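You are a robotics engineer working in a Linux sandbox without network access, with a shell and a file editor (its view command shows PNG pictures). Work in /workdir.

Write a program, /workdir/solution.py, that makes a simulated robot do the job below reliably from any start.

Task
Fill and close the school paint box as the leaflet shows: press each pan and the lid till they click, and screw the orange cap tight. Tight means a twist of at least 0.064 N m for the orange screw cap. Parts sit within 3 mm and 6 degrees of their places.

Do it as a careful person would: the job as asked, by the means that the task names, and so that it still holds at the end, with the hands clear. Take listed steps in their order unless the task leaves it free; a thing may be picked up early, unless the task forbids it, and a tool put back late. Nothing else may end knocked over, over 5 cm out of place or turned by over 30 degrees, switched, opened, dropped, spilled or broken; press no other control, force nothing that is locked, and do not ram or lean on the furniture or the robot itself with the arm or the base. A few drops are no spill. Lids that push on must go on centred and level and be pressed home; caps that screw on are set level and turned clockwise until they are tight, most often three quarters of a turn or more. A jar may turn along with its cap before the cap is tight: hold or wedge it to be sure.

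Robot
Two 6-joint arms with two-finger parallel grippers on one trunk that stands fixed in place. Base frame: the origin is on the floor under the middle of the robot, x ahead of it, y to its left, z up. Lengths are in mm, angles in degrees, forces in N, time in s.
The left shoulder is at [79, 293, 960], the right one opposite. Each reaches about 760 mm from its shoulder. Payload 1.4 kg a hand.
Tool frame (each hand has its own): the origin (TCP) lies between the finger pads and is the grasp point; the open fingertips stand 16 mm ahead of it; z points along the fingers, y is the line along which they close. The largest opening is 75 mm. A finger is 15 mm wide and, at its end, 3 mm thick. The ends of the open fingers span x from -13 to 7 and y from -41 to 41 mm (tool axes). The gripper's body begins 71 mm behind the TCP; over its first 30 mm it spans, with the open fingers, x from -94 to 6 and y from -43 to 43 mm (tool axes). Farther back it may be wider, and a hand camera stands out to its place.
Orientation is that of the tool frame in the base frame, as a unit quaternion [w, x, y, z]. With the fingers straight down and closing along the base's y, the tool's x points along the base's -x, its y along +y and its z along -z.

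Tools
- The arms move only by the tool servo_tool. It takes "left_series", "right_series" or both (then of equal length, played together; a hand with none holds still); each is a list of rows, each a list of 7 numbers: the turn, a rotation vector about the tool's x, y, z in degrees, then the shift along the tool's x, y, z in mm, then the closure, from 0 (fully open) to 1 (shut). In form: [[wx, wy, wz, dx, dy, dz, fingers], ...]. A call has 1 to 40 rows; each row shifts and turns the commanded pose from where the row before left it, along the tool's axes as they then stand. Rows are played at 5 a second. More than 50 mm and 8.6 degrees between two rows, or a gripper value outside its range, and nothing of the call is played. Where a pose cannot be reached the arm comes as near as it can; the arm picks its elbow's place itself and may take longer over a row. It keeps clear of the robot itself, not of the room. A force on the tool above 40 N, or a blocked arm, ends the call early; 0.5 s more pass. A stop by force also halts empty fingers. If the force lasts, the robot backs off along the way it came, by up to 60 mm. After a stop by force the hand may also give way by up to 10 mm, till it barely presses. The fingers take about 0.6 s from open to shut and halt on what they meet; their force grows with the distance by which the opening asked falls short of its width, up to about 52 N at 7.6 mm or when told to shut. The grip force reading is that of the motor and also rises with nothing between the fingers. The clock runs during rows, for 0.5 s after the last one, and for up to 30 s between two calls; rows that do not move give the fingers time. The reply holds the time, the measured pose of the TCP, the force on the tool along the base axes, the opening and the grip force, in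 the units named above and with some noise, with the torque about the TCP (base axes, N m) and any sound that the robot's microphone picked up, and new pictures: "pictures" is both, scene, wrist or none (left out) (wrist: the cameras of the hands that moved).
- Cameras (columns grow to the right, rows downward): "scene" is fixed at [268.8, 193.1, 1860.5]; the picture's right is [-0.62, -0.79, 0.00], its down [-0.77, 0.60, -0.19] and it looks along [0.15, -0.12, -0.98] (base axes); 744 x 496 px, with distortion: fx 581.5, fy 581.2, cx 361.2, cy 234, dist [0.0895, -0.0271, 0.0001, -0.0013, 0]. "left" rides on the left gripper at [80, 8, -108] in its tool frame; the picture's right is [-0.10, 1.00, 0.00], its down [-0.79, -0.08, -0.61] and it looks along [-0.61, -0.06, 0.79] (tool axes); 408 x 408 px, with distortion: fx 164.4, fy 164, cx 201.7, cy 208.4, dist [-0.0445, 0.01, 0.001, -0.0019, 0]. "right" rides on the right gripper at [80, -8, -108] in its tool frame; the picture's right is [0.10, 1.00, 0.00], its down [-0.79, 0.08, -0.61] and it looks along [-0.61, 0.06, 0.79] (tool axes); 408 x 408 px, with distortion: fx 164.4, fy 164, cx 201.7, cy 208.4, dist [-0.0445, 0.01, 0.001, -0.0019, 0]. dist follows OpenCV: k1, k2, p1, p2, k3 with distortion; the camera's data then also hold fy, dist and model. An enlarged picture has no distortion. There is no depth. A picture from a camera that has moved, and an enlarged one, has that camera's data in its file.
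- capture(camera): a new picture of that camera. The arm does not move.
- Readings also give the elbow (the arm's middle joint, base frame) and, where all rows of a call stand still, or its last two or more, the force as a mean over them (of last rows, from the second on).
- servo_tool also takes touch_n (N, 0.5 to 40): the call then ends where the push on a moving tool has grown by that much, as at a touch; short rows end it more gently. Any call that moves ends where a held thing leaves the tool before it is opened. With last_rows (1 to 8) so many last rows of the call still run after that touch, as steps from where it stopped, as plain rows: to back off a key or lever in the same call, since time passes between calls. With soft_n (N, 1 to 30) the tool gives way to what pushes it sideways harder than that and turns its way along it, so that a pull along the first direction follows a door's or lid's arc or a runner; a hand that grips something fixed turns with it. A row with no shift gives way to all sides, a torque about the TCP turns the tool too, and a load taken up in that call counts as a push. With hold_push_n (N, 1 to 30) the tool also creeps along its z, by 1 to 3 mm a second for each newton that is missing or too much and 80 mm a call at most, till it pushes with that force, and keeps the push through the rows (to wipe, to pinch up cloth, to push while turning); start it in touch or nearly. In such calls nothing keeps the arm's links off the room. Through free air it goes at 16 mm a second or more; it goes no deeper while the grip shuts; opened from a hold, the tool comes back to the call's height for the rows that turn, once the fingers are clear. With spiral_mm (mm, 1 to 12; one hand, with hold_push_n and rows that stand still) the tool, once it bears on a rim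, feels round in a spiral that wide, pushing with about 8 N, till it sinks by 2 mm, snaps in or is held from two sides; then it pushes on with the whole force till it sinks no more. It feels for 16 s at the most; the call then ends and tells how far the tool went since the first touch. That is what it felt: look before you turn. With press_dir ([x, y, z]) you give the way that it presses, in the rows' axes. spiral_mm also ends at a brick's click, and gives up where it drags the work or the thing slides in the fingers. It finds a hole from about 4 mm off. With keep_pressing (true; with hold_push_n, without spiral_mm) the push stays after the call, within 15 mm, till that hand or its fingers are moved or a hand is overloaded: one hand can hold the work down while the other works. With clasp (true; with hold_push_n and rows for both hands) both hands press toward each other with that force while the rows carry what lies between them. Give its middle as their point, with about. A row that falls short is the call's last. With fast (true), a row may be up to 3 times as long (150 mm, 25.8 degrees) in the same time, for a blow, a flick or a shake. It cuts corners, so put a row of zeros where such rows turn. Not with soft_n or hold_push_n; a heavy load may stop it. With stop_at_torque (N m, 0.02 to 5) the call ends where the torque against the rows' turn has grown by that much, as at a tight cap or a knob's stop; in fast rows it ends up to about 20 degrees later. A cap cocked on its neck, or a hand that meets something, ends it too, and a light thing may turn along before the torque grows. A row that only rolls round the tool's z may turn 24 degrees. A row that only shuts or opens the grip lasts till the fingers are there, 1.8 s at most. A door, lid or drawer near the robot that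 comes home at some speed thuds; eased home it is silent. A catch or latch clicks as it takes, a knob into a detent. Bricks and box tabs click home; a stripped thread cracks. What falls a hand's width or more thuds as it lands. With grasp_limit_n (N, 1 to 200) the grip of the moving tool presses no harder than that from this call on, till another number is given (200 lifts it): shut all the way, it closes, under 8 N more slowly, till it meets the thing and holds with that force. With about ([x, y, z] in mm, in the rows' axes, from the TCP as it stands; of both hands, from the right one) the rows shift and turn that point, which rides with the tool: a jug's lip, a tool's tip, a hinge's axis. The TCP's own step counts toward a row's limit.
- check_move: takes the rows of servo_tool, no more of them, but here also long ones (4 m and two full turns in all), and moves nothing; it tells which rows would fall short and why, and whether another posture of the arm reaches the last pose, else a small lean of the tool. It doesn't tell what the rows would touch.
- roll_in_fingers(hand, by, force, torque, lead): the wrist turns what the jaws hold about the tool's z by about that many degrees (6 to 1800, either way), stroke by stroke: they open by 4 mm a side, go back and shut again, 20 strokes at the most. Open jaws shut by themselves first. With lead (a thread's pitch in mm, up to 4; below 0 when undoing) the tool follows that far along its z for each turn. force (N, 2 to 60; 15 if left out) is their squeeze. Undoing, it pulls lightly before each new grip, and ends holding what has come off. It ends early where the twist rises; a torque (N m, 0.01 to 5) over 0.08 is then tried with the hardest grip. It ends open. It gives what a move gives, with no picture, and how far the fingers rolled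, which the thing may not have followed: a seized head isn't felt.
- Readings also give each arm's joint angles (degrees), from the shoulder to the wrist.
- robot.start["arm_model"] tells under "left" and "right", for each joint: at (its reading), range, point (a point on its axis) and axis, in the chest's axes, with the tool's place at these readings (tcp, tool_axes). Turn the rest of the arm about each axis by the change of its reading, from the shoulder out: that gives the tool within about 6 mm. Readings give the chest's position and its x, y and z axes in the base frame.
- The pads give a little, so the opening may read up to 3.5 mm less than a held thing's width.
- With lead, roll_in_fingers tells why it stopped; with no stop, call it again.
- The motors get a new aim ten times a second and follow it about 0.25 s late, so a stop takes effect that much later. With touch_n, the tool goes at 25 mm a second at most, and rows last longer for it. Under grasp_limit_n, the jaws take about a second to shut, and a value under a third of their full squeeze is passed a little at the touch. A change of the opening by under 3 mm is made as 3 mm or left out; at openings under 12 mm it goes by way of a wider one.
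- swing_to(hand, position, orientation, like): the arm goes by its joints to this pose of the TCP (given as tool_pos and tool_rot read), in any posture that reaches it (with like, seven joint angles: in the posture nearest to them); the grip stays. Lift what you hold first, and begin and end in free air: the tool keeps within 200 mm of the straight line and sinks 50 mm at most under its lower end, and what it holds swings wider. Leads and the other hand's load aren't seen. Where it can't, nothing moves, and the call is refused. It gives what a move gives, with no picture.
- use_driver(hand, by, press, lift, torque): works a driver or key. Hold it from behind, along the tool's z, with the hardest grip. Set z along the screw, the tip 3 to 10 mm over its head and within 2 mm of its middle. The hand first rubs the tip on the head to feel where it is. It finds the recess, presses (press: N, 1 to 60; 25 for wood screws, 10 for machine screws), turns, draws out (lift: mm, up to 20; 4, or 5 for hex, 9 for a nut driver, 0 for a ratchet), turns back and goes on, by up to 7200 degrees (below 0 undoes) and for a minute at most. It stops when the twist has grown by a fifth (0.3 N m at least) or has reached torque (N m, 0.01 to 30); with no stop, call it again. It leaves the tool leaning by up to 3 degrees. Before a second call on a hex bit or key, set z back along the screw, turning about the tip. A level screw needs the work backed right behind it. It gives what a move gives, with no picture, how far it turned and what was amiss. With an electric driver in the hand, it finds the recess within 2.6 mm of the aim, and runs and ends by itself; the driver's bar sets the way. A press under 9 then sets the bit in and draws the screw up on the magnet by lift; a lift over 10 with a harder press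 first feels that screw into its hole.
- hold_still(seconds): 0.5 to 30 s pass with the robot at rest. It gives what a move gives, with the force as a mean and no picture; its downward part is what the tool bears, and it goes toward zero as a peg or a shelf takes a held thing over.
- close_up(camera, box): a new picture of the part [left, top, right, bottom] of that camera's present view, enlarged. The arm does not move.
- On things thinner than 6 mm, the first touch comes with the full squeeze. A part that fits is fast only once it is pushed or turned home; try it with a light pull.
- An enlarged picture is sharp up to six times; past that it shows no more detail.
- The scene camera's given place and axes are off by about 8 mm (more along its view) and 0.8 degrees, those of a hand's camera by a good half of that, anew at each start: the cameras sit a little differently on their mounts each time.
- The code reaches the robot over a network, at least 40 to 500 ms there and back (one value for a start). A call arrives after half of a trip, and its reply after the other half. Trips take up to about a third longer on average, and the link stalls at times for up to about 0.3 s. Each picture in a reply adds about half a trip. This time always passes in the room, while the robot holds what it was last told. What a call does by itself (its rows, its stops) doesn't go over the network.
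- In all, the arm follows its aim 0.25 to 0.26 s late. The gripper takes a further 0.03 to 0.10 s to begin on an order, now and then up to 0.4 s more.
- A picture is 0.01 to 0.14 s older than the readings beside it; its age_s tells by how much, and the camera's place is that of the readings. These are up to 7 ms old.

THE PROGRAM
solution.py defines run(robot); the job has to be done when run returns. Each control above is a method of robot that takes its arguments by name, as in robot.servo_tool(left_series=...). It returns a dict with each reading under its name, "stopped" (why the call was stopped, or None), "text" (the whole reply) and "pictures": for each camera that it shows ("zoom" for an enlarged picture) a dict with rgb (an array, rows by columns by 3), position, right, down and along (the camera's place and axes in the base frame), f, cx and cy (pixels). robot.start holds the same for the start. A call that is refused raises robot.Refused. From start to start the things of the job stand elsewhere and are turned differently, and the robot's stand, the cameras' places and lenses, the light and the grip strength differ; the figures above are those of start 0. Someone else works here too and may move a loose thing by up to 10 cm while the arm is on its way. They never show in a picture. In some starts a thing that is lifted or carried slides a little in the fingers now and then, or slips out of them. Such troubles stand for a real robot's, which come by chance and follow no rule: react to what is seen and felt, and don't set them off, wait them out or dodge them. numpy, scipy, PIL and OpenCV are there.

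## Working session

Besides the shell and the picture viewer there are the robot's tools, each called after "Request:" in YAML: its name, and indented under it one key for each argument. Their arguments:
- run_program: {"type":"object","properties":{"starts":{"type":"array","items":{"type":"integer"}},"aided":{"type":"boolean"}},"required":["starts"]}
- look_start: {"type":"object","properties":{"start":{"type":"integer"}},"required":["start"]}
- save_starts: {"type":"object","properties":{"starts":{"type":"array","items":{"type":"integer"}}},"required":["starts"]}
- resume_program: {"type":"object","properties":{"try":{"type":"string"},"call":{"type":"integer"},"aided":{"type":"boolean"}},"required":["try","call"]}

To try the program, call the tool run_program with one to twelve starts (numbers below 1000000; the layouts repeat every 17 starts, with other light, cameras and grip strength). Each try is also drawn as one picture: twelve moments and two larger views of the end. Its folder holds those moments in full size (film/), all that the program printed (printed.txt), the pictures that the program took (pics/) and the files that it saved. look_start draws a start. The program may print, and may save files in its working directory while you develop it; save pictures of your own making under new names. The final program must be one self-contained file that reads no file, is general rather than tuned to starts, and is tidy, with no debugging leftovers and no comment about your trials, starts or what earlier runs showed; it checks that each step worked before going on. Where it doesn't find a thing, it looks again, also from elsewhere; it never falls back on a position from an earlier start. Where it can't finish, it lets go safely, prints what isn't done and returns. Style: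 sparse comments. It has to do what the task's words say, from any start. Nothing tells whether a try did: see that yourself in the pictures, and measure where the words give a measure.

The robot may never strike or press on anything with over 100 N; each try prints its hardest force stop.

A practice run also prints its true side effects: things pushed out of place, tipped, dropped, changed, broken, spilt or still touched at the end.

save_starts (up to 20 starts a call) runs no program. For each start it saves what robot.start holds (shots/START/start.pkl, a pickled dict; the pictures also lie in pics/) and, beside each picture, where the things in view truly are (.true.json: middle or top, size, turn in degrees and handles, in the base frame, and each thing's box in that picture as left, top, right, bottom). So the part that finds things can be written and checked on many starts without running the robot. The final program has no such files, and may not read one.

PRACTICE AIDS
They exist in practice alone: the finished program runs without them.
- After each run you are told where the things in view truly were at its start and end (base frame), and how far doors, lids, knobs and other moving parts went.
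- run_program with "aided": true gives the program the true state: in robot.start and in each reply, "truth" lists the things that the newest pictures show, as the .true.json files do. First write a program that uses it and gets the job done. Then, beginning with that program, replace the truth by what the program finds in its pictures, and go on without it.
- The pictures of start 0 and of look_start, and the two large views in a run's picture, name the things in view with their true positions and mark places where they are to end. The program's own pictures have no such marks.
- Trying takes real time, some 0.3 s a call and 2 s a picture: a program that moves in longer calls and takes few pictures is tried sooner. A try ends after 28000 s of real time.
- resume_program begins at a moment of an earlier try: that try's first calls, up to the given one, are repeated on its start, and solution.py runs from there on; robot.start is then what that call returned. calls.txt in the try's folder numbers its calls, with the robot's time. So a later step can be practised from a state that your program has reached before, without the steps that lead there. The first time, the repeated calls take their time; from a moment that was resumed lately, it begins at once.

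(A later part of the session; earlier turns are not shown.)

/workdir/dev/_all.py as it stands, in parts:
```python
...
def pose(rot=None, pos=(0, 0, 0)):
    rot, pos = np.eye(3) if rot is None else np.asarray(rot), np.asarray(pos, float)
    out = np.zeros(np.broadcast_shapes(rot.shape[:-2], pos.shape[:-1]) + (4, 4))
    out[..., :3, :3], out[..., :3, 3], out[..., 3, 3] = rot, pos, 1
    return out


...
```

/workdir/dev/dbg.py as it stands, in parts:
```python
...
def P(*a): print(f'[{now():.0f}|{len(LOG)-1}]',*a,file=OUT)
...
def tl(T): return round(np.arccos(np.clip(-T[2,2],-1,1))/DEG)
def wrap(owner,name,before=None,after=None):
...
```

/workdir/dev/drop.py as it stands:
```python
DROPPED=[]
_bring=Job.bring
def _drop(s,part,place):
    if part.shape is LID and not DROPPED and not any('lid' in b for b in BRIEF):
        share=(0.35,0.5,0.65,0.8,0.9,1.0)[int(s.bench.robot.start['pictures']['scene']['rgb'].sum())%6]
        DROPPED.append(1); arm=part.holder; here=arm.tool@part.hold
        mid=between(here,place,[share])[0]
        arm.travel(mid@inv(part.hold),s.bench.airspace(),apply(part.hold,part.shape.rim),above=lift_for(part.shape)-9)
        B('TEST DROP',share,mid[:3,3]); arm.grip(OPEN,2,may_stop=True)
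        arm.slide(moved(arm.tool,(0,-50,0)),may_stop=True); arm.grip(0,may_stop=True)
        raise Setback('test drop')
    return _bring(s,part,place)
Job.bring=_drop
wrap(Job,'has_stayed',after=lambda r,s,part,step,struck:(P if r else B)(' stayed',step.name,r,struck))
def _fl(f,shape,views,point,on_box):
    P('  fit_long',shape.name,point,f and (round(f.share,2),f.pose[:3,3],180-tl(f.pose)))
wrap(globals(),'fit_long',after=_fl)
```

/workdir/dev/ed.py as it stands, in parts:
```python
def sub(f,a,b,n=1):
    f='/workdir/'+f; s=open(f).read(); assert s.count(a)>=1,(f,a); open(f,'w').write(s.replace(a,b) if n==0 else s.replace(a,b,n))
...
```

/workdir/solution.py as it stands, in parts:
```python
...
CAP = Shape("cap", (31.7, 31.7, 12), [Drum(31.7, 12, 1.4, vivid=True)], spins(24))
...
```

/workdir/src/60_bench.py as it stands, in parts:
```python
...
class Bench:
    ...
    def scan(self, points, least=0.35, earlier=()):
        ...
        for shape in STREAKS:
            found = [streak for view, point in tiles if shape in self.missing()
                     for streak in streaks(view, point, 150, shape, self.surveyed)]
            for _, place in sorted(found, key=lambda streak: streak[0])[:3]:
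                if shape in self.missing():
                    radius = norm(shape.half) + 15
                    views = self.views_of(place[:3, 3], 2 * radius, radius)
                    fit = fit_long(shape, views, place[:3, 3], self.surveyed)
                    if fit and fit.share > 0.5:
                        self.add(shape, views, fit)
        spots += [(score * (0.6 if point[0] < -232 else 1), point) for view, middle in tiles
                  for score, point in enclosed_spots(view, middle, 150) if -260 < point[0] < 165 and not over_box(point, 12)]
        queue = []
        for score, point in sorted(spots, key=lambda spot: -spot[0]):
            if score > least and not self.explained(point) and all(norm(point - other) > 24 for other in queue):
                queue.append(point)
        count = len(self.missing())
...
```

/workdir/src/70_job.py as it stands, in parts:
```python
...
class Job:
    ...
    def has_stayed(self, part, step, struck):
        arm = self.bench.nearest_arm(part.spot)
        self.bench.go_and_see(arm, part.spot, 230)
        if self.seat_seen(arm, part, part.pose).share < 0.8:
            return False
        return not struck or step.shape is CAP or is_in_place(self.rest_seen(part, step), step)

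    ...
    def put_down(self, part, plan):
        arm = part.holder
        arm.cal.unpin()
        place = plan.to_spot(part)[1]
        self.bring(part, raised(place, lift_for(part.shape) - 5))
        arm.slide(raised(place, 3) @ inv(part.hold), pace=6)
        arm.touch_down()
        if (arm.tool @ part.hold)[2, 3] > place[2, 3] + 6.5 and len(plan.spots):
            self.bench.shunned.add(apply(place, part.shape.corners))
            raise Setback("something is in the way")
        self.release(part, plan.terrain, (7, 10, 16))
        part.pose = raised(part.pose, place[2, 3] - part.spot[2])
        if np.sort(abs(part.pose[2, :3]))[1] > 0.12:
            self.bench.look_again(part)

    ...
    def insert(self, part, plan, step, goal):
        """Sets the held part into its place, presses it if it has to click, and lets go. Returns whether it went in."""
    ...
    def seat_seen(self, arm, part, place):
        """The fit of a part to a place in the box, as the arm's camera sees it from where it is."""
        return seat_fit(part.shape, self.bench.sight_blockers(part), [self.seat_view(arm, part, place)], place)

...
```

```bash
cd /workdir && cat src/50_arm.py
```

```text
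# ---------------------------------------------------------------- one arm

STIFFNESS = np.array([80e3, 80e3, 80e3, 10e3, 10e3, 10e3])  # N mm per radian
MOST_LAG = 8.8 * DEG  # a joint that lags its command by much more counts as blocked
JOINT_LOW, JOINT_HIGH = np.array([[-100, -25, 25, -76, -75, -113], [100, 100, 160, 76, 75, 113]]) * DEG
# An elbow command past straight would draw the hand back. DRAW_IN bends it with the wrist kept on its line.
STRAIGHTEST, DRAW_IN = 19 * DEG, np.array([0, -0.5, 1, -0.5, 0, 0])
# The corners of the gripper's body and of its camera, and how far each has to stay from the middle of the trunk.
BULK = np.r_[corners((-96, -46, -105), (8, 46, -66)), corners((80, -20, -124), (101, 20, -99))]
KEEP_OFF = np.repeat((175.0, 152.0), 8)


def camera_pose(pic):
    axes = Rotation.from_matrix(np.transpose([pic["right"], pic["down"], pic["along"]]))
    return pose(axes.as_matrix(), pic["position"])


def between(a, b, shares):
    step, shares = gap(a, b), np.asarray(shares)[:, None]
    return pose(Rotation.from_rotvec(shares * step[3:]).as_matrix() @ a[:3, :3], a[:3, 3] + shares * step[:3])


def rows_between(hand, a, b):
    """The fewest rows that lead straight from one joint command to another."""
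    for n in itertools.count(1):
        qs = np.linspace(a, b, n + 1)
        tools = chain(hand, qs)[0]
        steps = inv(tools[:-1]) @ tools[1:]
        shifts, turns = steps[:, :3, 3], log(steps) / DEG
        if norm(shifts).max() < 49 and norm(turns).max() < 8.5:
            return list(zip(qs[1:], np.c_[turns, shifts]))


class Arm:
    """Moves and looks with one arm. Poses given to it are true ones, in the box's frame.

    To the shared list clicks it adds 1 for each catch that it hears take, and -1 for each that lets go.
    """

    def __init__(self, robot, hand, box, clicks):
        self.robot, self.hand, self.clicks = robot, hand, clicks
        self.note(robot.start)
        self.aim, self.asked = self.q, self.opening
        self.goal, self.trim, self.adrift, self.parked = self.q, np.zeros(6), True, False
        self.cal = Calibration(hand, box, inv(self.read) @ camera_pose(robot.start["pictures"][hand]))

    def note(self, reply):
        w, x, y, z = reply[self.hand + "_tool_rot"]
        self.read = pose(Rotation.from_quat([x, y, z, w]).as_matrix(), reply[self.hand + "_tool_pos"])
        self.q = joints(self.hand, self.read)[0]
        self.opening = reply[self.hand + "_gripper_width"]
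        self.reply = reply
        self.listen(reply)

    def listen(self, reply):
        heard = " ".join(line for line in reply["text"].splitlines() if line.startswith("heard"))
        self.clicks += [1 if sound == "snap" else -1 for sound, _ in itertools.groupby(re.findall("snap|pop", heard))]

    def clicked_since(self, count):
        return self.clicks[count:][-1:] == [1]

    @property
    def tool(self):
        return self.cal.tool(self.q)

    def room(self, tool):
        """Joint readings for tool poses, and the margin to the arm's limits (mm or degrees; below 0: out of reach)."""
        q, spare = self.cal.joints(tool)
        bulk = apply(chain(self.hand, q)[0], BULK)[..., :2]
        trunk = (norm(np.maximum(abs(bulk) - (0, 260), 0)) - KEEP_OFF).min(-1)
        return q, np.min([np.minimum(q - JOINT_LOW, JOINT_HIGH - q).min(-1) / DEG, spare, trunk], 0)

    def play(self, qs, opening=None, may_stop=False, **options):
        """Runs through these joint commands, one a row. If it may stop, returns why it did, or None."""
        self.asked = self.asked if opening is None else opening
        closure = float(np.clip(1 - self.asked / OPEN, 0, 1))
        qs = [q + max(STRAIGHTEST - q[2], 0) * DRAW_IN for q in qs]
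        path = [row for a, b in zip([self.aim, *qs], qs) for row in rows_between(self.hand, a, b)]
        for part in batches(path, 40):
            rows = [[*step.round(5).tolist(), closure] for _, step in part]
            self.note(self.robot.servo_tool(**{self.hand + "_series": rows}, **options))
            self.aim = part[-1][0]
            misses = np.array(re.findall(r"short by ([\d.]+) mm and ([\d.]+) deg", self.reply["text"]), float)
            self.adrift |= misses.size > 0
            stop = self.reply["stopped"] or ("out of reach" if (misses > 6).any() else None)
            if stop:
                self.aim, self.goal, self.trim, self.adrift = self.q, self.q, np.zeros(6), True
                if may_stop:
                    return stop
                raise Setback(stop)
        return None

    def anchor(self):
        """Sets the commanded pose outright: at the start and after a stop it is known only roughly."""
        x, y, z, w = Rotation.from_matrix(self.read[:3, :3]).as_quat().tolist()
        with contextlib.suppress(self.robot.Refused):
            reply = self.robot.swing_to(hand=self.hand, position=self.read[:3, 3].tolist(), orientation=[w, x, y, z],
                                        like=self.reply[self.hand + "_joint angles"])
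            self.aim, self.goal, self.trim, self.adrift = self.q, self.q, np.zeros(6), False
            self.note(reply)

    def follow(self, qs, opening=None, rest=1, **options):
        self.goal = qs[-1]
        return self.play(np.r_[qs, [qs[-1]] * rest].reshape(-1, 6) + self.trim if rest else qs + self.trim,
                         opening, **options)

    def line(self, start, end, pace):
        step = gap(start, end)
        n = int(max(norm(step[:3]) / pace, norm(step[3:]) / (7 * DEG))) + 1
        return self.cal.joints(between(start, end, np.arange(1, n + 1) / n))[0]

    def slide(self, *tools, pace=20, **options):
        """Goes straight from pose to pose, by pace mm a row."""
        stops = (self.cal.tool(self.goal),) + tools
        return self.follow(np.concatenate([self.line(a, b, pace) for a, b in zip(stops, stops[1:])]), **options)

    def settle(self, within=0.7, tries=3):
        """Makes up for what the soft joints fall short of their goal."""
        before = np.inf
        for _ in range(tries):
            distance, angle = norm(gap(self.tool, self.cal.tool(self.goal)).reshape(2, 3))
            if distance < within and angle < 0.8 * DEG:
                break
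            if distance > max(18, before - 4):
                self.goal, self.trim = self.q, np.zeros(6)
                raise Setback("something holds the arm up")
            self.trim, before = self.trim + min(0.8, 14 / distance) * (self.goal - self.q), distance
            self.follow([self.goal])

    def nudge(self, step):
        """Adds a small step to all commands that follow."""
        tool = self.cal.tool(self.goal)
        self.trim = self.trim + self.cal.joints(moved(tool, step))[0] - self.cal.joints(tool)[0]

    def load(self, force, at, moment=(0, 0, 0)):
        """How far beyond its goal each joint must be sent for the tool to push with this force at a point."""
        wrench = np.r_[force, moment + np.cross(at - self.cal.tool(self.goal)[:3, 3], force)]
        return jacobian(self.hand, self.goal).T @ wrench / STIFFNESS

    def press(self, at, forces):
        """Pushes down at a point, harder and harder, until something clicks. A push leans if that spares the wrist."""
        goal, trim, count = self.goal, self.trim, len(self.clicks)
        ways = np.outer(np.linspace(0, 0.5, 6), self.tool[:3, 2] * (1, 1, 0)) - Z
        for force in forces:
            self.goal = goal
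            loads = np.array([self.load(force * way, at) for way in ways])
            excess = np.maximum(abs(goal + trim + loads - self.q).max(1) / MOST_LAG, 1)
            self.trim = trim + loads[excess.argmin()] / excess.min()
            self.follow([goal], rest=2, may_stop=True)
            if self.clicked_since(count):
                break
        self.goal, self.trim = self.q, np.zeros(6)

    def dip(self, height, depth=0.0):
        """Rises by height and sinks slowly to depth below the goal: then friction acts alike each time."""
        tool = self.cal.tool(self.goal)
        levels = np.r_[np.multiply(height, (0.5, 1, 1))[:3 * (height > 0)], np.arange(height - 1.5, -depth, -1.5), -depth]
        self.follow(self.cal.joints(pose(tool[:3, :3], tool[:3, 3] + np.outer(levels, Z)))[0])

    def touch_down(self):
        for _ in range(6):
            height = self.tool[2, 3]
            self.slide(raised(self.cal.tool(self.goal), -5), pace=2.6)
            if height - self.tool[2, 3] < 2.5:
                break

    def let_go(self, opening, push=0.7):
        """Takes all strain but a light push out of the arm, so that it drags nothing along, and opens the fingers."""
        self.goal = self.q
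        self.trim = self.load(-push * Z, self.tool[:3, 3])
        self.follow([self.goal], rest=0, may_stop=True)
        for _ in range(3):
            self.grip(opening, 2, may_stop=True)
            if self.opening > opening - 1.5:
                break
        self.trim = np.zeros(6)

    def rise(self, height, **options):
        self.slide(backed(self.cal.tool(self.goal), height), pace=12, **options)

    def grip(self, opening, rows=1, **options):
        return self.play([self.aim] * rows, opening, **options)

    def look(self, points=None, margin=0.0):
        """An enlarged picture that holds the points, or the whole view."""
        lens, box = self.robot.start["pictures"][self.hand], np.array([0, 0, 408, 408])
        if points is not None:
            local = apply(inv(self.cal.camera(self.q)), np.reshape(points, (-1, 3)))
            depth = np.maximum(local[:, 2:], 20)
            flat = np.clip(local[:, :2] / depth, -1.5, 1.5)
            uv = flat * (1 + lens["dist"][0] * (flat ** 2).sum(1, keepdims=True)) * lens["f"] + (lens["cx"], lens["cy"])
            pad = margin * lens["f"] / depth * (1 + (flat ** 2).sum(1, keepdims=True))
            low, high = np.clip((uv - pad).min(0), 0, 408), np.clip((uv + pad).max(0), 0, 408)
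            half = np.clip((high - low).max() / 2, 34, 204)
            middle = np.clip((low + high) / 2, half, 408 - half)
            box = np.r_[middle - half, middle + half]
        reply = self.robot.close_up(camera=self.hand, box=[int(b) for b in box])
        self.listen(reply)
        pic = reply["pictures"]["zoom"]
        q = joints(self.hand, camera_pose(pic) @ inv(self.cal.seat))[0]
        view = View(pic, self.cal.camera(q))
        view.q, view.arm, view.tool, view.opening = q, self, self.cal.tool(q), self.opening
        view.block_fingers(view.tool, self.opening)
        return view

    def travel(self, tool, terrain, carried=None, opening=None, above=35.0):
        """Goes to a pose in free air. An empty hand that is stopped on the way rises and sets out once more."""
        self.cal.unpin()
        for last in (carried is not None, True):
            if self.adrift:
                self.anchor()
            self.trim = np.zeros(6)
            if not self.follow(self.route(tool, terrain, carried, opening, above), opening, may_stop=not last):
                return
            self.slide(moved(self.tool, (25, 0, 50)), may_stop=True)

    def route(self, tool, terrain, carried, opening, above):
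        """The way by the joints to a pose, with the shoulder raised to stay above everything."""
        end = self.cal.joints(tool)[0]
        rough = self.cal.tool(self.goal + np.linspace(0, 1, 30)[:, None] * (end - self.goal))
        steps = gap(rough[:-1], rough[1:])
        n = int(np.maximum(norm(steps[:, :3]) / 40, norm(steps[:, 3:]) / (8 * DEG)).sum()) + 2
        qs = self.goal + np.linspace(0, 1, n + 1)[:, None] * (end - self.goal)
        points = hand_points(max(self.asked, opening or 0))
        points = points if carried is None else np.r_[points, carried]
        swept = apply(self.cal.tool(qs), points)
        clear = terrain.clearance(swept)
        way = np.r_[0, np.cumsum(norm(np.diff(swept, axis=0)).max(1))]
        wanted = np.minimum(above, np.minimum(clear[0] + 0.5 * way, clear[-1] + 0.5 * (way[-1] - way)))
        lift = np.maximum(wanted - clear, 0)
        lift[1:-1] = np.maximum(lift, 0.6 * ndimage.maximum_filter1d(lift, 3))[1:-1]
        qs[:, 1] -= lift / np.maximum(norm(chain(self.hand, qs)[0][:, :2, 3] - arm_root(self.hand)[:2]) - 60, 120)
        return qs[1:]

    def vantages(self, target, distance, terrain, slant=20.0, above=25.0):
        """Tool poses that see the target slant degrees off the fingers' direction, their lines of sight and costs."""
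        yaw, tilt = np.meshgrid(np.arange(-135, 136, 15), np.arange(-30, 46, 7.5))
        turns = facing(yaw.ravel(), tilt.ravel())
        spot = self.cal.seat[:3, 3] + distance * (rot(Y, -slant * DEG) @ Z)
        tools = pose(turns, target - turns @ spot)
        q, margin = self.room(tools)
        good = (margin > 0) & (terrain.clearance(apply(tools, hand_points(self.asked))) > above)
        sight = unit(target - (tools @ self.cal.seat)[:, :3, 3])
        return tools[good], sight[good], abs(q - self.goal).max(-1)[good] / (300 * DEG) + 1.2 * np.exp(-margin[good] / 10)

    def find_fingers(self):
        """Learns the camera's seat from the open fingers in its picture."""
        mount = self.cal.mount()
        view = self.look(apply(self.tool, finger_sections(OPEN)[:, :3].reshape(-1, 3)), 6)
        view.cam, view.clear[2:-2, 2:-2] = mount, 1
        shift = carry_over(view.eye, np.zeros(3))
        outline = finger_outline(OPEN)
        fit = Fit(lambda *_: outline, [view], np.eye(4), shift @ np.diag(sigmas(5, 0.4) ** 2) @ shift.T,
                  (8, 6, 4, 3, 2, 1, 0.7, 0.5))
        if fit.share > 0.65:
            self.cal.add_mount(inv(fit.pose) @ mount, shift.T @ fit.info @ shift / 2)
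        return fit.share > 0.65

    def find_box(self, view, edges, learn=True):
        """Corrects the view's camera pose by the box's edges in it. Returns whether they were found."""
        shift = carry_over(view.eye, np.zeros(3))
        doubt = shift @ self.cal.doubt(view.q) @ shift.T
        fit = Fit(lambda *_: edges, [view], np.eye(4), 4 * doubt, (4, 3, 2, 1, 1))
        if fit.share < 0.85 and fit.count > 150:
            for start in box_guesses(view, 50, 2.0)[:3]:
                wide = Fit(lambda *_: edges, [view], start, 9 * doubt + np.diag(sigmas(4, 1) ** 2), (8, 6, 4, 2, 1, 1), np.eye(4))
                fit = max(fit, wide, key=lambda f: f.support)
        view.fit = fit
        if fit.share < (0.5 if norm(fit.pose[:3, 3]) < 8 else 0.75) or fit.support < 60:
            return False
        shift = carry_over(view.eye, fit.pose[:3, 3])
        view.cam = inv(fit.pose) @ view.cam
        if learn and fit.share > 0.7:
            self.cal.add_camera(view.q, view.cam, shift.T @ fit.info @ shift)
        view.tool = view.cam @ inv(self.cal.mount())
        return True
```

```bash
cd /workdir && sed -n 425,480p runs/045_start272/trace.txt | cut -c1-170; echo ------; sed -n 255,272p runs/045_start170/trace.txt | cut -c1-200; echo -----; sed -n 108,130p runs/045_start278/trace.txt | cut -c1-200
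```

```text
[1047|289]    hold offset 0.87 54 4 [ 0.   0.  -0.1 -0.1  0.   0. ] open 31.0
[1047|290]    box l True 0.93 279 [ 0.   0.5 -0.2  0.  -0.   0.1]
[1047|290]   offset line_up [-1.2  1.  -3.3  0.1  0.1  0. ] F [0.1 0.  1.1]
[1052|291]    hold offset 0.85 42 4 [-0. -0.  0.  0.  0.  0.] open 31.0
[1052|292]    box l True 0.91 252 [ 0.2  0.7 -0.2 -0.  -0.   0.1]
[1052|292]   offset feel_in [-0.1  0.5 -1.4  0.1  0.2  0.2] F [0.6 0.5 2. ]
[1056|292]   !! left ['follow', 'press', 'insert'] ['heard: snap', 'stops so far: 4']
[1056|292]   pressed clicks 10 [ 0.4 -0.7 20.7] [ 5.  4. -2.]
[1056|292]   let_go 42.0 [ 0.4 -0.7 20.7] [ 5.  4. -2.] at [-15.4  15.9  23.7] yaw 90 w 31.0
[1062|292]  inserted brown pan True [0. 0. 0. 0. 0. 0.]
[1062|292] ===== grey pan cpu 49 [187, 184]
[1062|292] plan left at [-183.4 -246.    -0.2] w 32.0 tilt 46 cost 9.0 g [ 8.1  0.  13. ] askew 0 margin 39
[1066|293]    track find<take 0.79 84 [-0.1  0.7  0.3  0.1  0.9 -0. ] open 46.2
[1071|294]    track find<take 0.68 84 [-4.   1.3  1.   1.5  5.4  2.8] open 46.2
[1074|295]    track find<take 0.7 84 [-5.2  1.5  1.1  1.7  4.9  2.5] open 46.2
[1075|296]    track find<take 0.62 84 [-0.4  0.5  0.9  0.4  1.   0.2] open 46.2
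[1078|297]    hold take 0.97 46 1 [-0.3  0.  -0.2  0.   0.3  0. ] open 31.0
[1078|297]  taken 31.0 paint []
[1078|297]  bring _drop [-129.   -41.    31.5] tilt 43 up [0. 0. 1.]
[1084|298]    slid? 0.95 49 [-3.2  0.   4.6  0.  -5.8  0. ]
[1084|298]    hold bring 0.79 46 2 [-0.  -0.   0.1  0.   0.1  0. ] open 31.0
[1087|298] ** SETBACK grey pan something is in the way transfer advance persist
[1088|298]  bring _drop [-111.    55.    32.9] tilt 36 up [0.1 0.  1. ]
[1091|299]    hold bring 0.83 46 3 [ 0.  -0.  -0.   0.   0.1  0. ] open 31.0
[1094|299] ** SETBACK grey pan something is in the way transfer advance persist
[1096|299]  bring _drop [-129.     7.    32.9] tilt 36 up [ 0.1 -0.   1. ]
[1098|300]    hold bring 0.85 46 4 [ 0. -0. -0.  0.  0.  0.] open 31.0
[1101|300] ** SETBACK grey pan something is in the way transfer advance persist
[1103|300]  bring _drop [-129.   -89.    32.9] tilt 36 up [0.1 0.  1. ]
[1107|301]    hold bring 0.9 46 4 [ 0.  -0.  -0.  -0.   0.1  0. ] open 31.0
[1110|301] ** SETBACK grey pan something is in the way transfer advance persist
[1111|301]  bring _drop [-129.  -137.    31.5] tilt 43 up [0. 0. 1.]
[1114|302]    hold bring 0.83 46 4 [ 0.  0. -0. -0.  0.  0.] open 31.0
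[1117|302] ** SETBACK grey pan something is in the way transfer advance persist
[1119|302]  bring _drop [-69. 151.  36.] tilt 13 up [0.5 0.  0.9]
[1123|303]    hold bring 0.95 46 4 [-0. -0.  0. -0. -0.  0.] open 31.0
[1126|303]   let_go 48.0 [ 1.1 -0.1  2.6] [-3.  2. -3.] at [-67.2 153.9  33.6] yaw -105 w 31.0
[1131|303]  look_again pan [-67.4 153.   12. ]
[1136|305]   identify [-67.4 153.    6. ] ('pan', 0.95, array([-70.9, 145.4,   8.9]), 0)
[1136|305] plan left at [-70.9 145.4   8.9] w 22.0 tilt 23 cost 4.9 g [ 0.   7.5 17.3] askew 0 margin 59
[1138|306]    track find<take 0.96 76 [ 0.3 -1.1 -0.   0.3  0.6 -0.1] open 36.1
[1142|307]    track find<take 0.95 76 [-0.4 -0.4 -0.6 -0.2  0.3 -0.1] open 36.1
[1146|308]    track find<take 0.88 76 [ 1.2  0.4 -0.1 -0.1 -0.  -0. ] open 36.1
[1149|309]    track find<take 0.88 76 [ 0.3  0.6 -0.  -0.1 -0.   0.1] open 36.1
[1152|310]    slid? 0.82 34 [-0.5  0.1  0.8 -0.3 -0.4  0.2]
[1152|310]    hold take 0.81 34 1 [-0.3  0.1  0.6 -0.1 -0.4  0.1] open 20.9
[1152|310]  taken 20.9 paint [47. 49. 53.]
[1152|310]  bring _drop [-14.  -16.   41.5] tilt 22 up [0. 0. 1.]
[1155|311]    hold bring 0.96 34 2 [-0.   0.   0.1 -0.1  0.1  0.1] open 20.9
[1155|312]    box l True 0.9 552 [-0.9 -0.3  0.   0.1  0.1 -0.2]
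[1161|313]    hold offset 0.95 35 3 [ 0.   0.  -0.  -0.1  0.1  0. ] open 20.9
[1161|314]    box l True 0.92 405 [-0.   0.3 -0.1  0.  -0.   0. ]
[1161|314]   offset line_up [-1.3  3.  -2.  -0.   0.4  0.1] F [-0.8 -0.4 -0.9]
[1164|315]    hold offset 0.91 35 4 [ 0.   0.  -0.  -0.1  0.   0. ] open 20.9
[1164|316]    box l True 0.92 407 [ 0.6  1.3  0.  -0.   0.   0.1]
[1164|316]   offset line_up [ 0.1  2.7 -2.2 -0.3 -0.2  0.1] F [-0.8 -0.1 -0.1]
------
[706|190]    slid? 0.83 37 [-1.5 -0.9  1.3  0.2  2.  -0.2]
[706|190]    hold offset 0.65 44 4 [-0.2  0.1 -0.5 -0.5  1.9 -0.4] open 20.7
[706|191]    box r True 0.89 337 [ 0.3 -0.7  0.3  0.  -0.  -0.1]
[706|191]   offset line_up [ 5.8  4.7  2.6  0.1 -1.9 -0.8] F [ 3.   3.1 -0.5]
[712|192]    slid? 0.67 41 [ 0.9 -0.3 -1.1  0.2 -0.6 -0.1]
[712|192]    hold offset 0.78 38 4 [ 0.   0.  -0.  -0.  -0.  -0.1] open 20.7
[712|193]    box r True 0.92 328 [-2.3  0.6 -0.9 -0.   0.1  0.1]
[712|193]   offset feel_in [-0.7  2.9 -5.  -0.4  0.6  0.2] F [ 8.8  5.2 -1.3]
[716|194]    slid? 0.77 45 [ 0.5  0.  -0.7 -0.1 -0.2 -0.2]
[716|194]    hold offset 0.72 45 4 [ 0.2 -0.  -0.3 -0.  -0.  -0. ] open 20.7
[716|195]    box r True 0.93 339 [-0.1  0.4  0.  -0.  -0.   0.1]
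[716|195]   offset feel_in [ 0.7  2.7 -5.  -0.4  0.5  0.2] F [5.9 4.  0.5]
[718|195] **   !! right ['follow', 'dip', 'feel_in'] ['stops so far: 2, the hardest at 40 N', 'stopped in row 4 (right hand): the force on the tool passed its limit at 40 N (the readings are from afte
[718|195] ** SETBACK purple pan stopped in row 4 (right hand): the force on the tool passed  follow dip feel_in
[720|195]  bring _drop [-129.   -83.    33.6] tilt 37 up [0.  0.1 1. ]
[726|196]    slid? 0.77 37 [-0.9 -0.4 -1.2  0.5 -4.6  0.2]
[726|196]    hold bring 0.59 41 4 [-0.2 -0.2  0.2  0.9  0.   0.7] open 20.7
[730|196]   let_go 38.0 [-1.6 -0.4  2.4] [-6.  6.  0.] at [-133.6  -83.8   23.2] yaw 0 w 20.7
-----
[423|112]    box l True 0.93 267 [-0.2 -0.9  0.4 -0.   0.  -0.1]
[423|112]   offset line_up [ 1.4 -1.7  2.8 -0.4 -0.5 -0.4] F [-1.4  0.5  0.4]
[426|113]    hold offset 0.94 32 4 [ 0.1  0.  -0.  -0.   0.   0. ] open 20.9
[426|114]    box l True 0.94 267 [ 0.1  0.1 -0.1  0.  -0.   0. ]
[426|114]   offset line_up [ 1.  -0.6  1.5 -0.2 -0.2  0. ] F [-0.8  0.7  0.1]
[430|115]    hold offset 0.91 32 4 [-0.1 -0.1  0.2  0.3 -0.   0.1] open 20.9
[430|116]    box l True 0.93 273 [-0.  -0.4 -0.3 -0.   0.  -0. ]
[430|116]   offset line_up [-0.3 -0.1 -1.5  0.1  0.   0.2] F [ 1.5 -0.5  0.2]
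[433|117]    hold offset 0.96 22 4 [-0.  0.  0. -0. -0. -0.] open 20.9
[433|118]    box l True 0.94 283 [-0.1 -0.2 -0.2 -0.   0.   0. ]
[433|118]   offset feel_in [-0.4  0.3 -1.2  0.1  0.2  0.1] F [ 2.1 -0.4  1. ]
[436|118]   !! left ['follow', 'press', 'insert'] ['heard: snap']
[436|118]   pressed clicks 2 [ 1.3 -0.7 13.6] [ 4. 24. -2.]
[436|118]   let_go 25.5 [ 1.3 -0.7 13.6] [ 4. 24. -2.] at [34.3 68.7 22.9] yaw 0 w 20.9
[438|118] **   !! left ['follow', 'let_go', 'release'] ['stops so far: 1, the hardest at 40 N', 'stopped in row 2 (left hand): the force on the tool passed its limit at 40 N (the readings are from aft
[442|118]  inserted yellow pan True [0. 0. 0. 0. 0. 0.]
[442|118] ===== orange pan cpu 32 [184, 176]
[442|118] plan right at [  74.5 -329.9    7.1] w 22.0 tilt 29 cost 11.0 g [ 0.   5.8 13.4] askew 0 margin 24
[452|119]    track find<take 0.16 76 [  6.7  -7.6   5.3   3.4  -1.3 -20. ] open 36.0
[452|120]    track find<take 0.17 67 [  1.6  19.7   8.6   3.6  -2.7 -19.4] open 36.0
[452|120] ** SETBACK orange pan the part is not where it was take transfer advance
[454|120]  look_again pan [  74.5 -329.9    7.1]
[458|122]   identify [  74.5 -329.9    6. ] None
```

```bash
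cd /workdir && cat src/58_plan.py src/57_steps.py
```

```text
# ---------------------------------------------------------------- planning transfers

TRANSFER = 3.5  # the cost of picking a part up once more
# place: the part's pose; grasp: the tool's pose in its frame; hold: its pose in tool axes once it is pinched.
Pick = collections.namedtuple("Pick", "cost arm place grasp hold width")


def slant(tools, shape=None):
    """The cost of fitting a part in with the hand leaning, when the camera sees the box at a flat angle."""
    return (np.arccos(np.clip(-tools[..., 2, 2], -1, 1)) / DEG / (25 if shape is LID else 30)) ** 3


def free_spots(terrain, shape, near, most=14):
    """Places on the board with room to put a part down, beginning with those nearest to a point."""
    room = int(norm(np.sort(shape.half)[1:])) + 7
    spots = grid(BOARD[0] + min(room, 85), BOARD[1] - (room, min(room, 85)), 0, 6.0).reshape(-1, 3)
    spots = spots[terrain.widened(room).at(spots) < 1]
    spots, kept = spots[np.argsort(norm(spots - near))], []
    while len(spots) and len(kept) < most:
        kept.append(spots[0])
        spots = spots[norm(spots - spots[0]) > 35 + 4 * len(kept)]
    return np.reshape(kept, (-1, 3))


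class Plan:
    """The cheapest chain of transfers that takes a part to its goal.

    On the way the part may be put down on the board, to be turned over or taken up by the other hand.
    togo holds the cost that remains from each free spot and way of resting there.
    """

    def __init__(self, arms, terrain, shape, goal, shunned):
        self.arms, self.shape, self.grasps = arms, shape, grasps_of(shape)
        self.terrain, self.roomy, self.goals = terrain, terrain.widened(3), goal @ pose(shape.turns)
        ground = Terrain(np.maximum(terrain.height, shunned.height))
        self.spots = free_spots(ground, shape, apply(inv(arms[0].cal.box), [(430, 0, 752)])[0])
        grasps, turns = self.grasps, facing(YAWS[:, None], TILTS)
        tools, spare = self.goals[:, None] @ grasps.tools, 10 if shape is LID else 2
        self.finish = np.array([(strain(arm, tools, grasps.widths, terrain, (1, 7), spare) + slant(tools, shape)).min(0)
                                for arm in arms])
        tools = pose(turns, self.spots[:, None, None] + 16 * Z - turns @ NIP)
        hands = np.stack([strain(arm, tools, grasps.widths.max(), self.roomy, (10, 16), 6) for arm in arms], 1).astype(np.float32)
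        self.togo, level = np.full((len(self.spots), len(RESTS)), np.inf, np.float32), grasps.level
        for _ in range(4):
            put = np.full((len(arms), len(grasps.grasp)), np.inf)
            for hand, togo in zip(hands, self.togo):
                put = np.minimum(put, (hand[..., grasps.tilt] + togo[grasps.rests]).min(1))
            self.onward = self.best_for_grasps(put + grasps.stance_costs)
            held = (np.minimum(self.finish, self.onward) + grasps.costs + TRANSFER)[:, grasps.grasp] + grasps.stance_costs
            for hand, togo in zip(hands, self.togo):
                taken = (hand[..., grasps.tilt[level]] + held[:, None, level].astype(np.float32)).min(0)
                np.minimum.at(togo, grasps.rests[:, level].ravel(), taken.ravel())

    def best_for_grasps(self, costs):
        best = np.full(self.finish.shape, np.inf)
        for row, values in zip(best, costs):
            np.minimum.at(row, self.grasps.grasp, values)
        return best

    def first_grasp(self, place, direct=True, shun=()):
        """The best way to pick the part up, with less room to spare if need be."""
        later = (np.minimum(self.finish, self.onward) if direct else self.onward) + self.grasps.costs
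        for margin in (3, 1, 0):
            pick = self.pick(place, self.terrain.widened(margin), later, shun)
            if np.isfinite(pick.cost):
                return pick
        raise Setback("no hand can take the part to its place")

    def pick(self, place, terrain, later, shun):
        """Where the part is hard to get at, the hand may come in a little askew. It shuns the grasps that failed."""
        grasps, places, options = self.grasps, place @ pose(self.shape.turns), []
        square = places[:, None] @ grasps.tools
        for twist, lean in itertools.product((0, -5, 5, -10, 10), (0, -2.5, 2.5)):
            turns = rot(Z, twist * DEG) @ square[..., :3, :3] @ rot(Y, lean * DEG)
            tools = pose(turns, square[..., :3, 3] + (square[..., :3, :3] - turns) @ NIP)
            now = np.array([strain(arm, tools, grasps.widths, terrain, (0, 7, 14)) for arm in self.arms])
            costs = now + later[:, None] + abs(twist) / 8
            for arm, failed in shun:
                costs[self.arms.index(arm)] += 0.5 + 2.5 * np.exp(-(norm(turns - failed[:3, :3]).max(-1) / 0.4) ** 2)
            best = side, turn, k = np.unravel_index(costs.argmin(), costs.shape)
            options.append(Pick(costs[best], self.arms[side], places[turn], inv(places[turn]) @ tools[turn, k],
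                                inv(grasps.tools[k]), grasps.widths[k]))
            if len(options) == 1 and now[best] < 3.5 and np.isfinite(costs[best]):
                break
        return min(options, key=lambda option: option.cost)

    def to_goal(self, arm, hold, width):
        """The cost of taking the held part to its goal, and its pose there."""
        tools = self.goals @ inv(hold)
        costs = strain(arm, pose(None, Z) @ tools, width, self.terrain, (0, 7), -3) + slant(tools, self.shape)
        return costs.min(), self.goals[costs.argmin()]

    def to_spot(self, part):
        """The cost of going on by way of the board, and the held part's pose as it is put down there."""
        arm, hold, width = part.holder, part.hold, part.width
        closing = hold[1, :3]
        turns = RESTS[:, None] @ rot(closing, np.arange(-45, 46, TURN_STEP) * DEG)
        face, fall, _ = settling(self.shape, turns[..., 2, :])
        rest, lean = np.nonzero((face == np.arange(len(RESTS))[:, None] % 6) & np.isfinite(fall) & (abs(turns @ closing)[..., 2] < 0.3))
        turns = turns[rest, lean]
        heights = -(turns[:, 2] @ np.concatenate(self.shape.hulls).T).min(1)
        places = pose(turns, self.spots[:, None] + heights[:, None] * Z)
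        costs = strain(arm, places @ inv(hold), width, self.roomy, (0, 10, 16), 2) + fall[rest, lean]
        costs += np.minimum(self.togo[:, self.grasps.kinds[rest]], 99)
        if not np.isfinite(costs).any():
            return np.inf, part.pose
        return costs.min(), places[np.unravel_index(costs.argmin(), costs.shape)]


# ---------------------------------------------------------------- the leaflet's steps

# goal: the part's pose in the box; depth: how far it goes into its place; grip: the squeeze that it is held with.
Step = collections.namedtuple("Step", "name shape goal depth grip")
ACROSS = rot(Z, np.pi / 2)
STEPS = [Step(colour + " pan", PAN, pose(ACROSS, (x, y, 12.5)), 5, 40)
         for colour, (x, y) in zip(PAINTS, itertools.product(PAN_ROWS, PAN_COLUMNS))]
STEPS += [Step("water well", WELL, pose(None, (39, -88, 16.5)), 9.2, 25),
          Step("cap", CAP, pose(None, (39, -88, 30)), 6.5, 15),
          Step("brush", BRUSH, pose(rot(X, -np.pi / 2), (BRUSH_LINE, 28, 16.4)), 8, 15),
          Step("eraser", ERASER, pose(ACROSS, (-51, -88, 11.4)), 5, 15),
          Step("dabber", DABBER, pose(ACROSS, (-9, -88, 13)), 6, 8),
          Step("lid", LID, pose(None, (0, 0, 26.3)), 3.3, 50)]
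CLICKING = (PAN, LID)
```

```bash
cd /workdir && python - <<'E'
import sys; sys.path.insert(0,'dev')
from ed import *
sub('src/60_bench.py',"if fit and fit.share > 0.5:","if fit and fit.share > 0.6 * shape.clarity:")
sub('src/70_job.py',"place[2, 3] + 6.5 and len(plan.spots):","place[2, 3] + 6.5 and len(plan.spots) and self.stumbles < 3:")
E
cat >> dev/dbg.py <<'E'
wrap(Job,'has_stayed',after=lambda r,s,part,step,struck:(P if r else B)(' stayed',step.name,r,struck))
def _fl(f,shape,views,point,on_box):
    P('  fit_long',shape.name,point,f and (round(f.share,2),f.pose[:3,3],180-tl(f.pose)))
wrap(globals(),'fit_long',after=_fl)
E
sed -i '/has_stayed/d;/^def _fl/,$d' dev/drop.py; cat dev/drop.py | tail -3; python dev/build.py dev/dbg.py && timeout 500 python dev/z9.py | tail -8; grep -n "stayed cap" -B6 -A25 runs/045_start277/trace.txt | head -60 | cut -c1-170
```

```text
        raise Setback('test drop')
    return _bring(s,part,place)
Job.bring=_drop
2482 lines
[-22.74  12.18  45.79]
[-22.8   12.21  34.79]
[-21.97  12.21  33.2 ] [-0.  0. -0.  0.  0.  0.]
[-22.14  12.31   3.17] None -0.6453186745683865
0.532719612121582 5.243428984387085 False [np.True_, np.True_, np.True_, np.True_, np.True_, np.True_, np.True_]
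615-[1710|379]    seat dabber 1 0.91 36 [ 0.8 -0.2  1.1  0.  -0.2 -0. ]
616-[1710|379]    seat dabber 1 0.5 41 [-0.   0.1 -0.9 -0.5  0.   0. ]
617-[1710|379]    seat dabber 1 0.56 41 [-0.1 -0.8 -0.7  0.4 -0.  -0.1]
618-[1710|379] ===== lid cpu 65 [208, 195]
619-[1715|380]    box l True 0.77 287 [ 1.   0.8  0.1 -0.4 -0.4  0.1]
620-[1715|381]    seat cap 1 0.68 40 [-0.1 -0.2 -0.5 -0.1 -0.1  0. ]
621:[1715|381] **  stayed cap False False
622-[1715|381] ===== cap cpu 66 [208, 195]
623-[1718|381]  look_again cap [ 39.2 -87.8  27.7]
624-[1720|382]    box l True 0.75 397 [ 0.4 -0.8  0.7 -0.3 -0.4 -0.1]
625-[1726|384]    box l True 0.71 358 [-0.   0.2  1.3  0.1  0.5 -0.3]
626-[1730|386]    box l True 0.76 335 [ 0.8  1.5  0.8  0.7 -0.1  0.1]
627-[1730|387]    seat cap 3 0.73 129 [-0.  -0.2 -0.3  0.1  0.1  0. ]
628-[1730|387]    track views_of<look_in_box 0.79 39 [-0.4 -0.7 -2.8 -0.1 -0.4 -0.3] open 75.1
629-[1730|387]    track views_of<look_in_box 0.81 37 [-0.4 -0.8 -3.2 -0.4 -0.6  0.4] open 75.1
630-[1730|387]    track views_of<look_in_box 0.78 39 [-0.4 -0.7 -2.9 -0.1 -0.3  0.2] open 75.1
631-[1730|387]    track views_of<look_in_box 0.88 53 [ 1.2 -0.  -2.8 -0.5 -1.8  0.1] open 75.1
632-[1730|387]    track views_of<look_in_box 0.87 53 [ 1.1 -0.  -2.6 -0.3 -1.8 -0. ] open 75.1
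633-[1730|387]    track views_of<look_in_box 0.83 53 [ 0.6 -0.  -1.7  0.3  0.5 -0. ] open 75.1
634-[1730|387]    track views_of<look_in_box 0.91 63 [ 0.2 -0.6 -0.7  0.2  0.2 -0. ] open 75.1
635-[1730|387]    track views_of<look_in_box 0.91 63 [ 0.2 -0.6 -0.7  0.2  0.2 -0. ] open 75.1
636-[1730|387]    track views_of<look_in_box 0.91 63 [ 0.2 -0.6 -0.7  0.2  0.2 -0. ] open 75.1
637-[1730|387]   in_box True [ 39.1 -88.   27.3] [ -1.6  -1.  100. ]
638-[1730|387]  stroke left 55 15 [-2.6 -1.5 41.7]
639-[1736|388]    box l True 0.82 212 [-0.1 -0.3  0.5  0.5  0.5 -0.1]
640-[1736|389]    seat cap 1 0.93 50 [ 0.1  0.3 -0.8 -0.2  0.5  0. ]
641-[1746|390]    box l True 0.81 177 [ 0.7  0.2 -0.1  0.   0.   0. ]
642-[1758|390]   !! left ['turn_cap', 'tighten', 'advance'] ['stopped in row 4 (left hand): the torque grew by the amount asked; the commanded pose is now the measured on
643-[1758|390]   turned (True, 2) 30.6 [ 0.1  0.3 -0.2] [-2.  5. -1.]
644-[1758|390]   let_go 50.0 [ 0.1  0.3 -0.2] [-2.  5. -1.] at [ 35.4 -88.2  44.6] yaw 26 w 30.6
645-[1763|391]    box l True 0.83 186 [-0.   0.5 -0.   0.1  0.1  0.1]
646-[1763|392]    seat cap 1 0.93 50 [ 0.1  0.5 -0.8 -0.4  0.5  0. ]
```

```bash
cd /workdir && python - <<'E'
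import sys; sys.path.insert(0,'dev')
from ed import *
sub('src/70_job.py',"if self.seat_seen(arm, part, part.pose).share < 0.8:","if self.seat_seen(arm, part, part.pose).share < (0.6 if step.shape is CAP else 0.8):")
E
python dev/build.py dev/dbg.py && python -c "import ast;ast.parse(open('solution.py').read())"
```

```text
2482 lines
```

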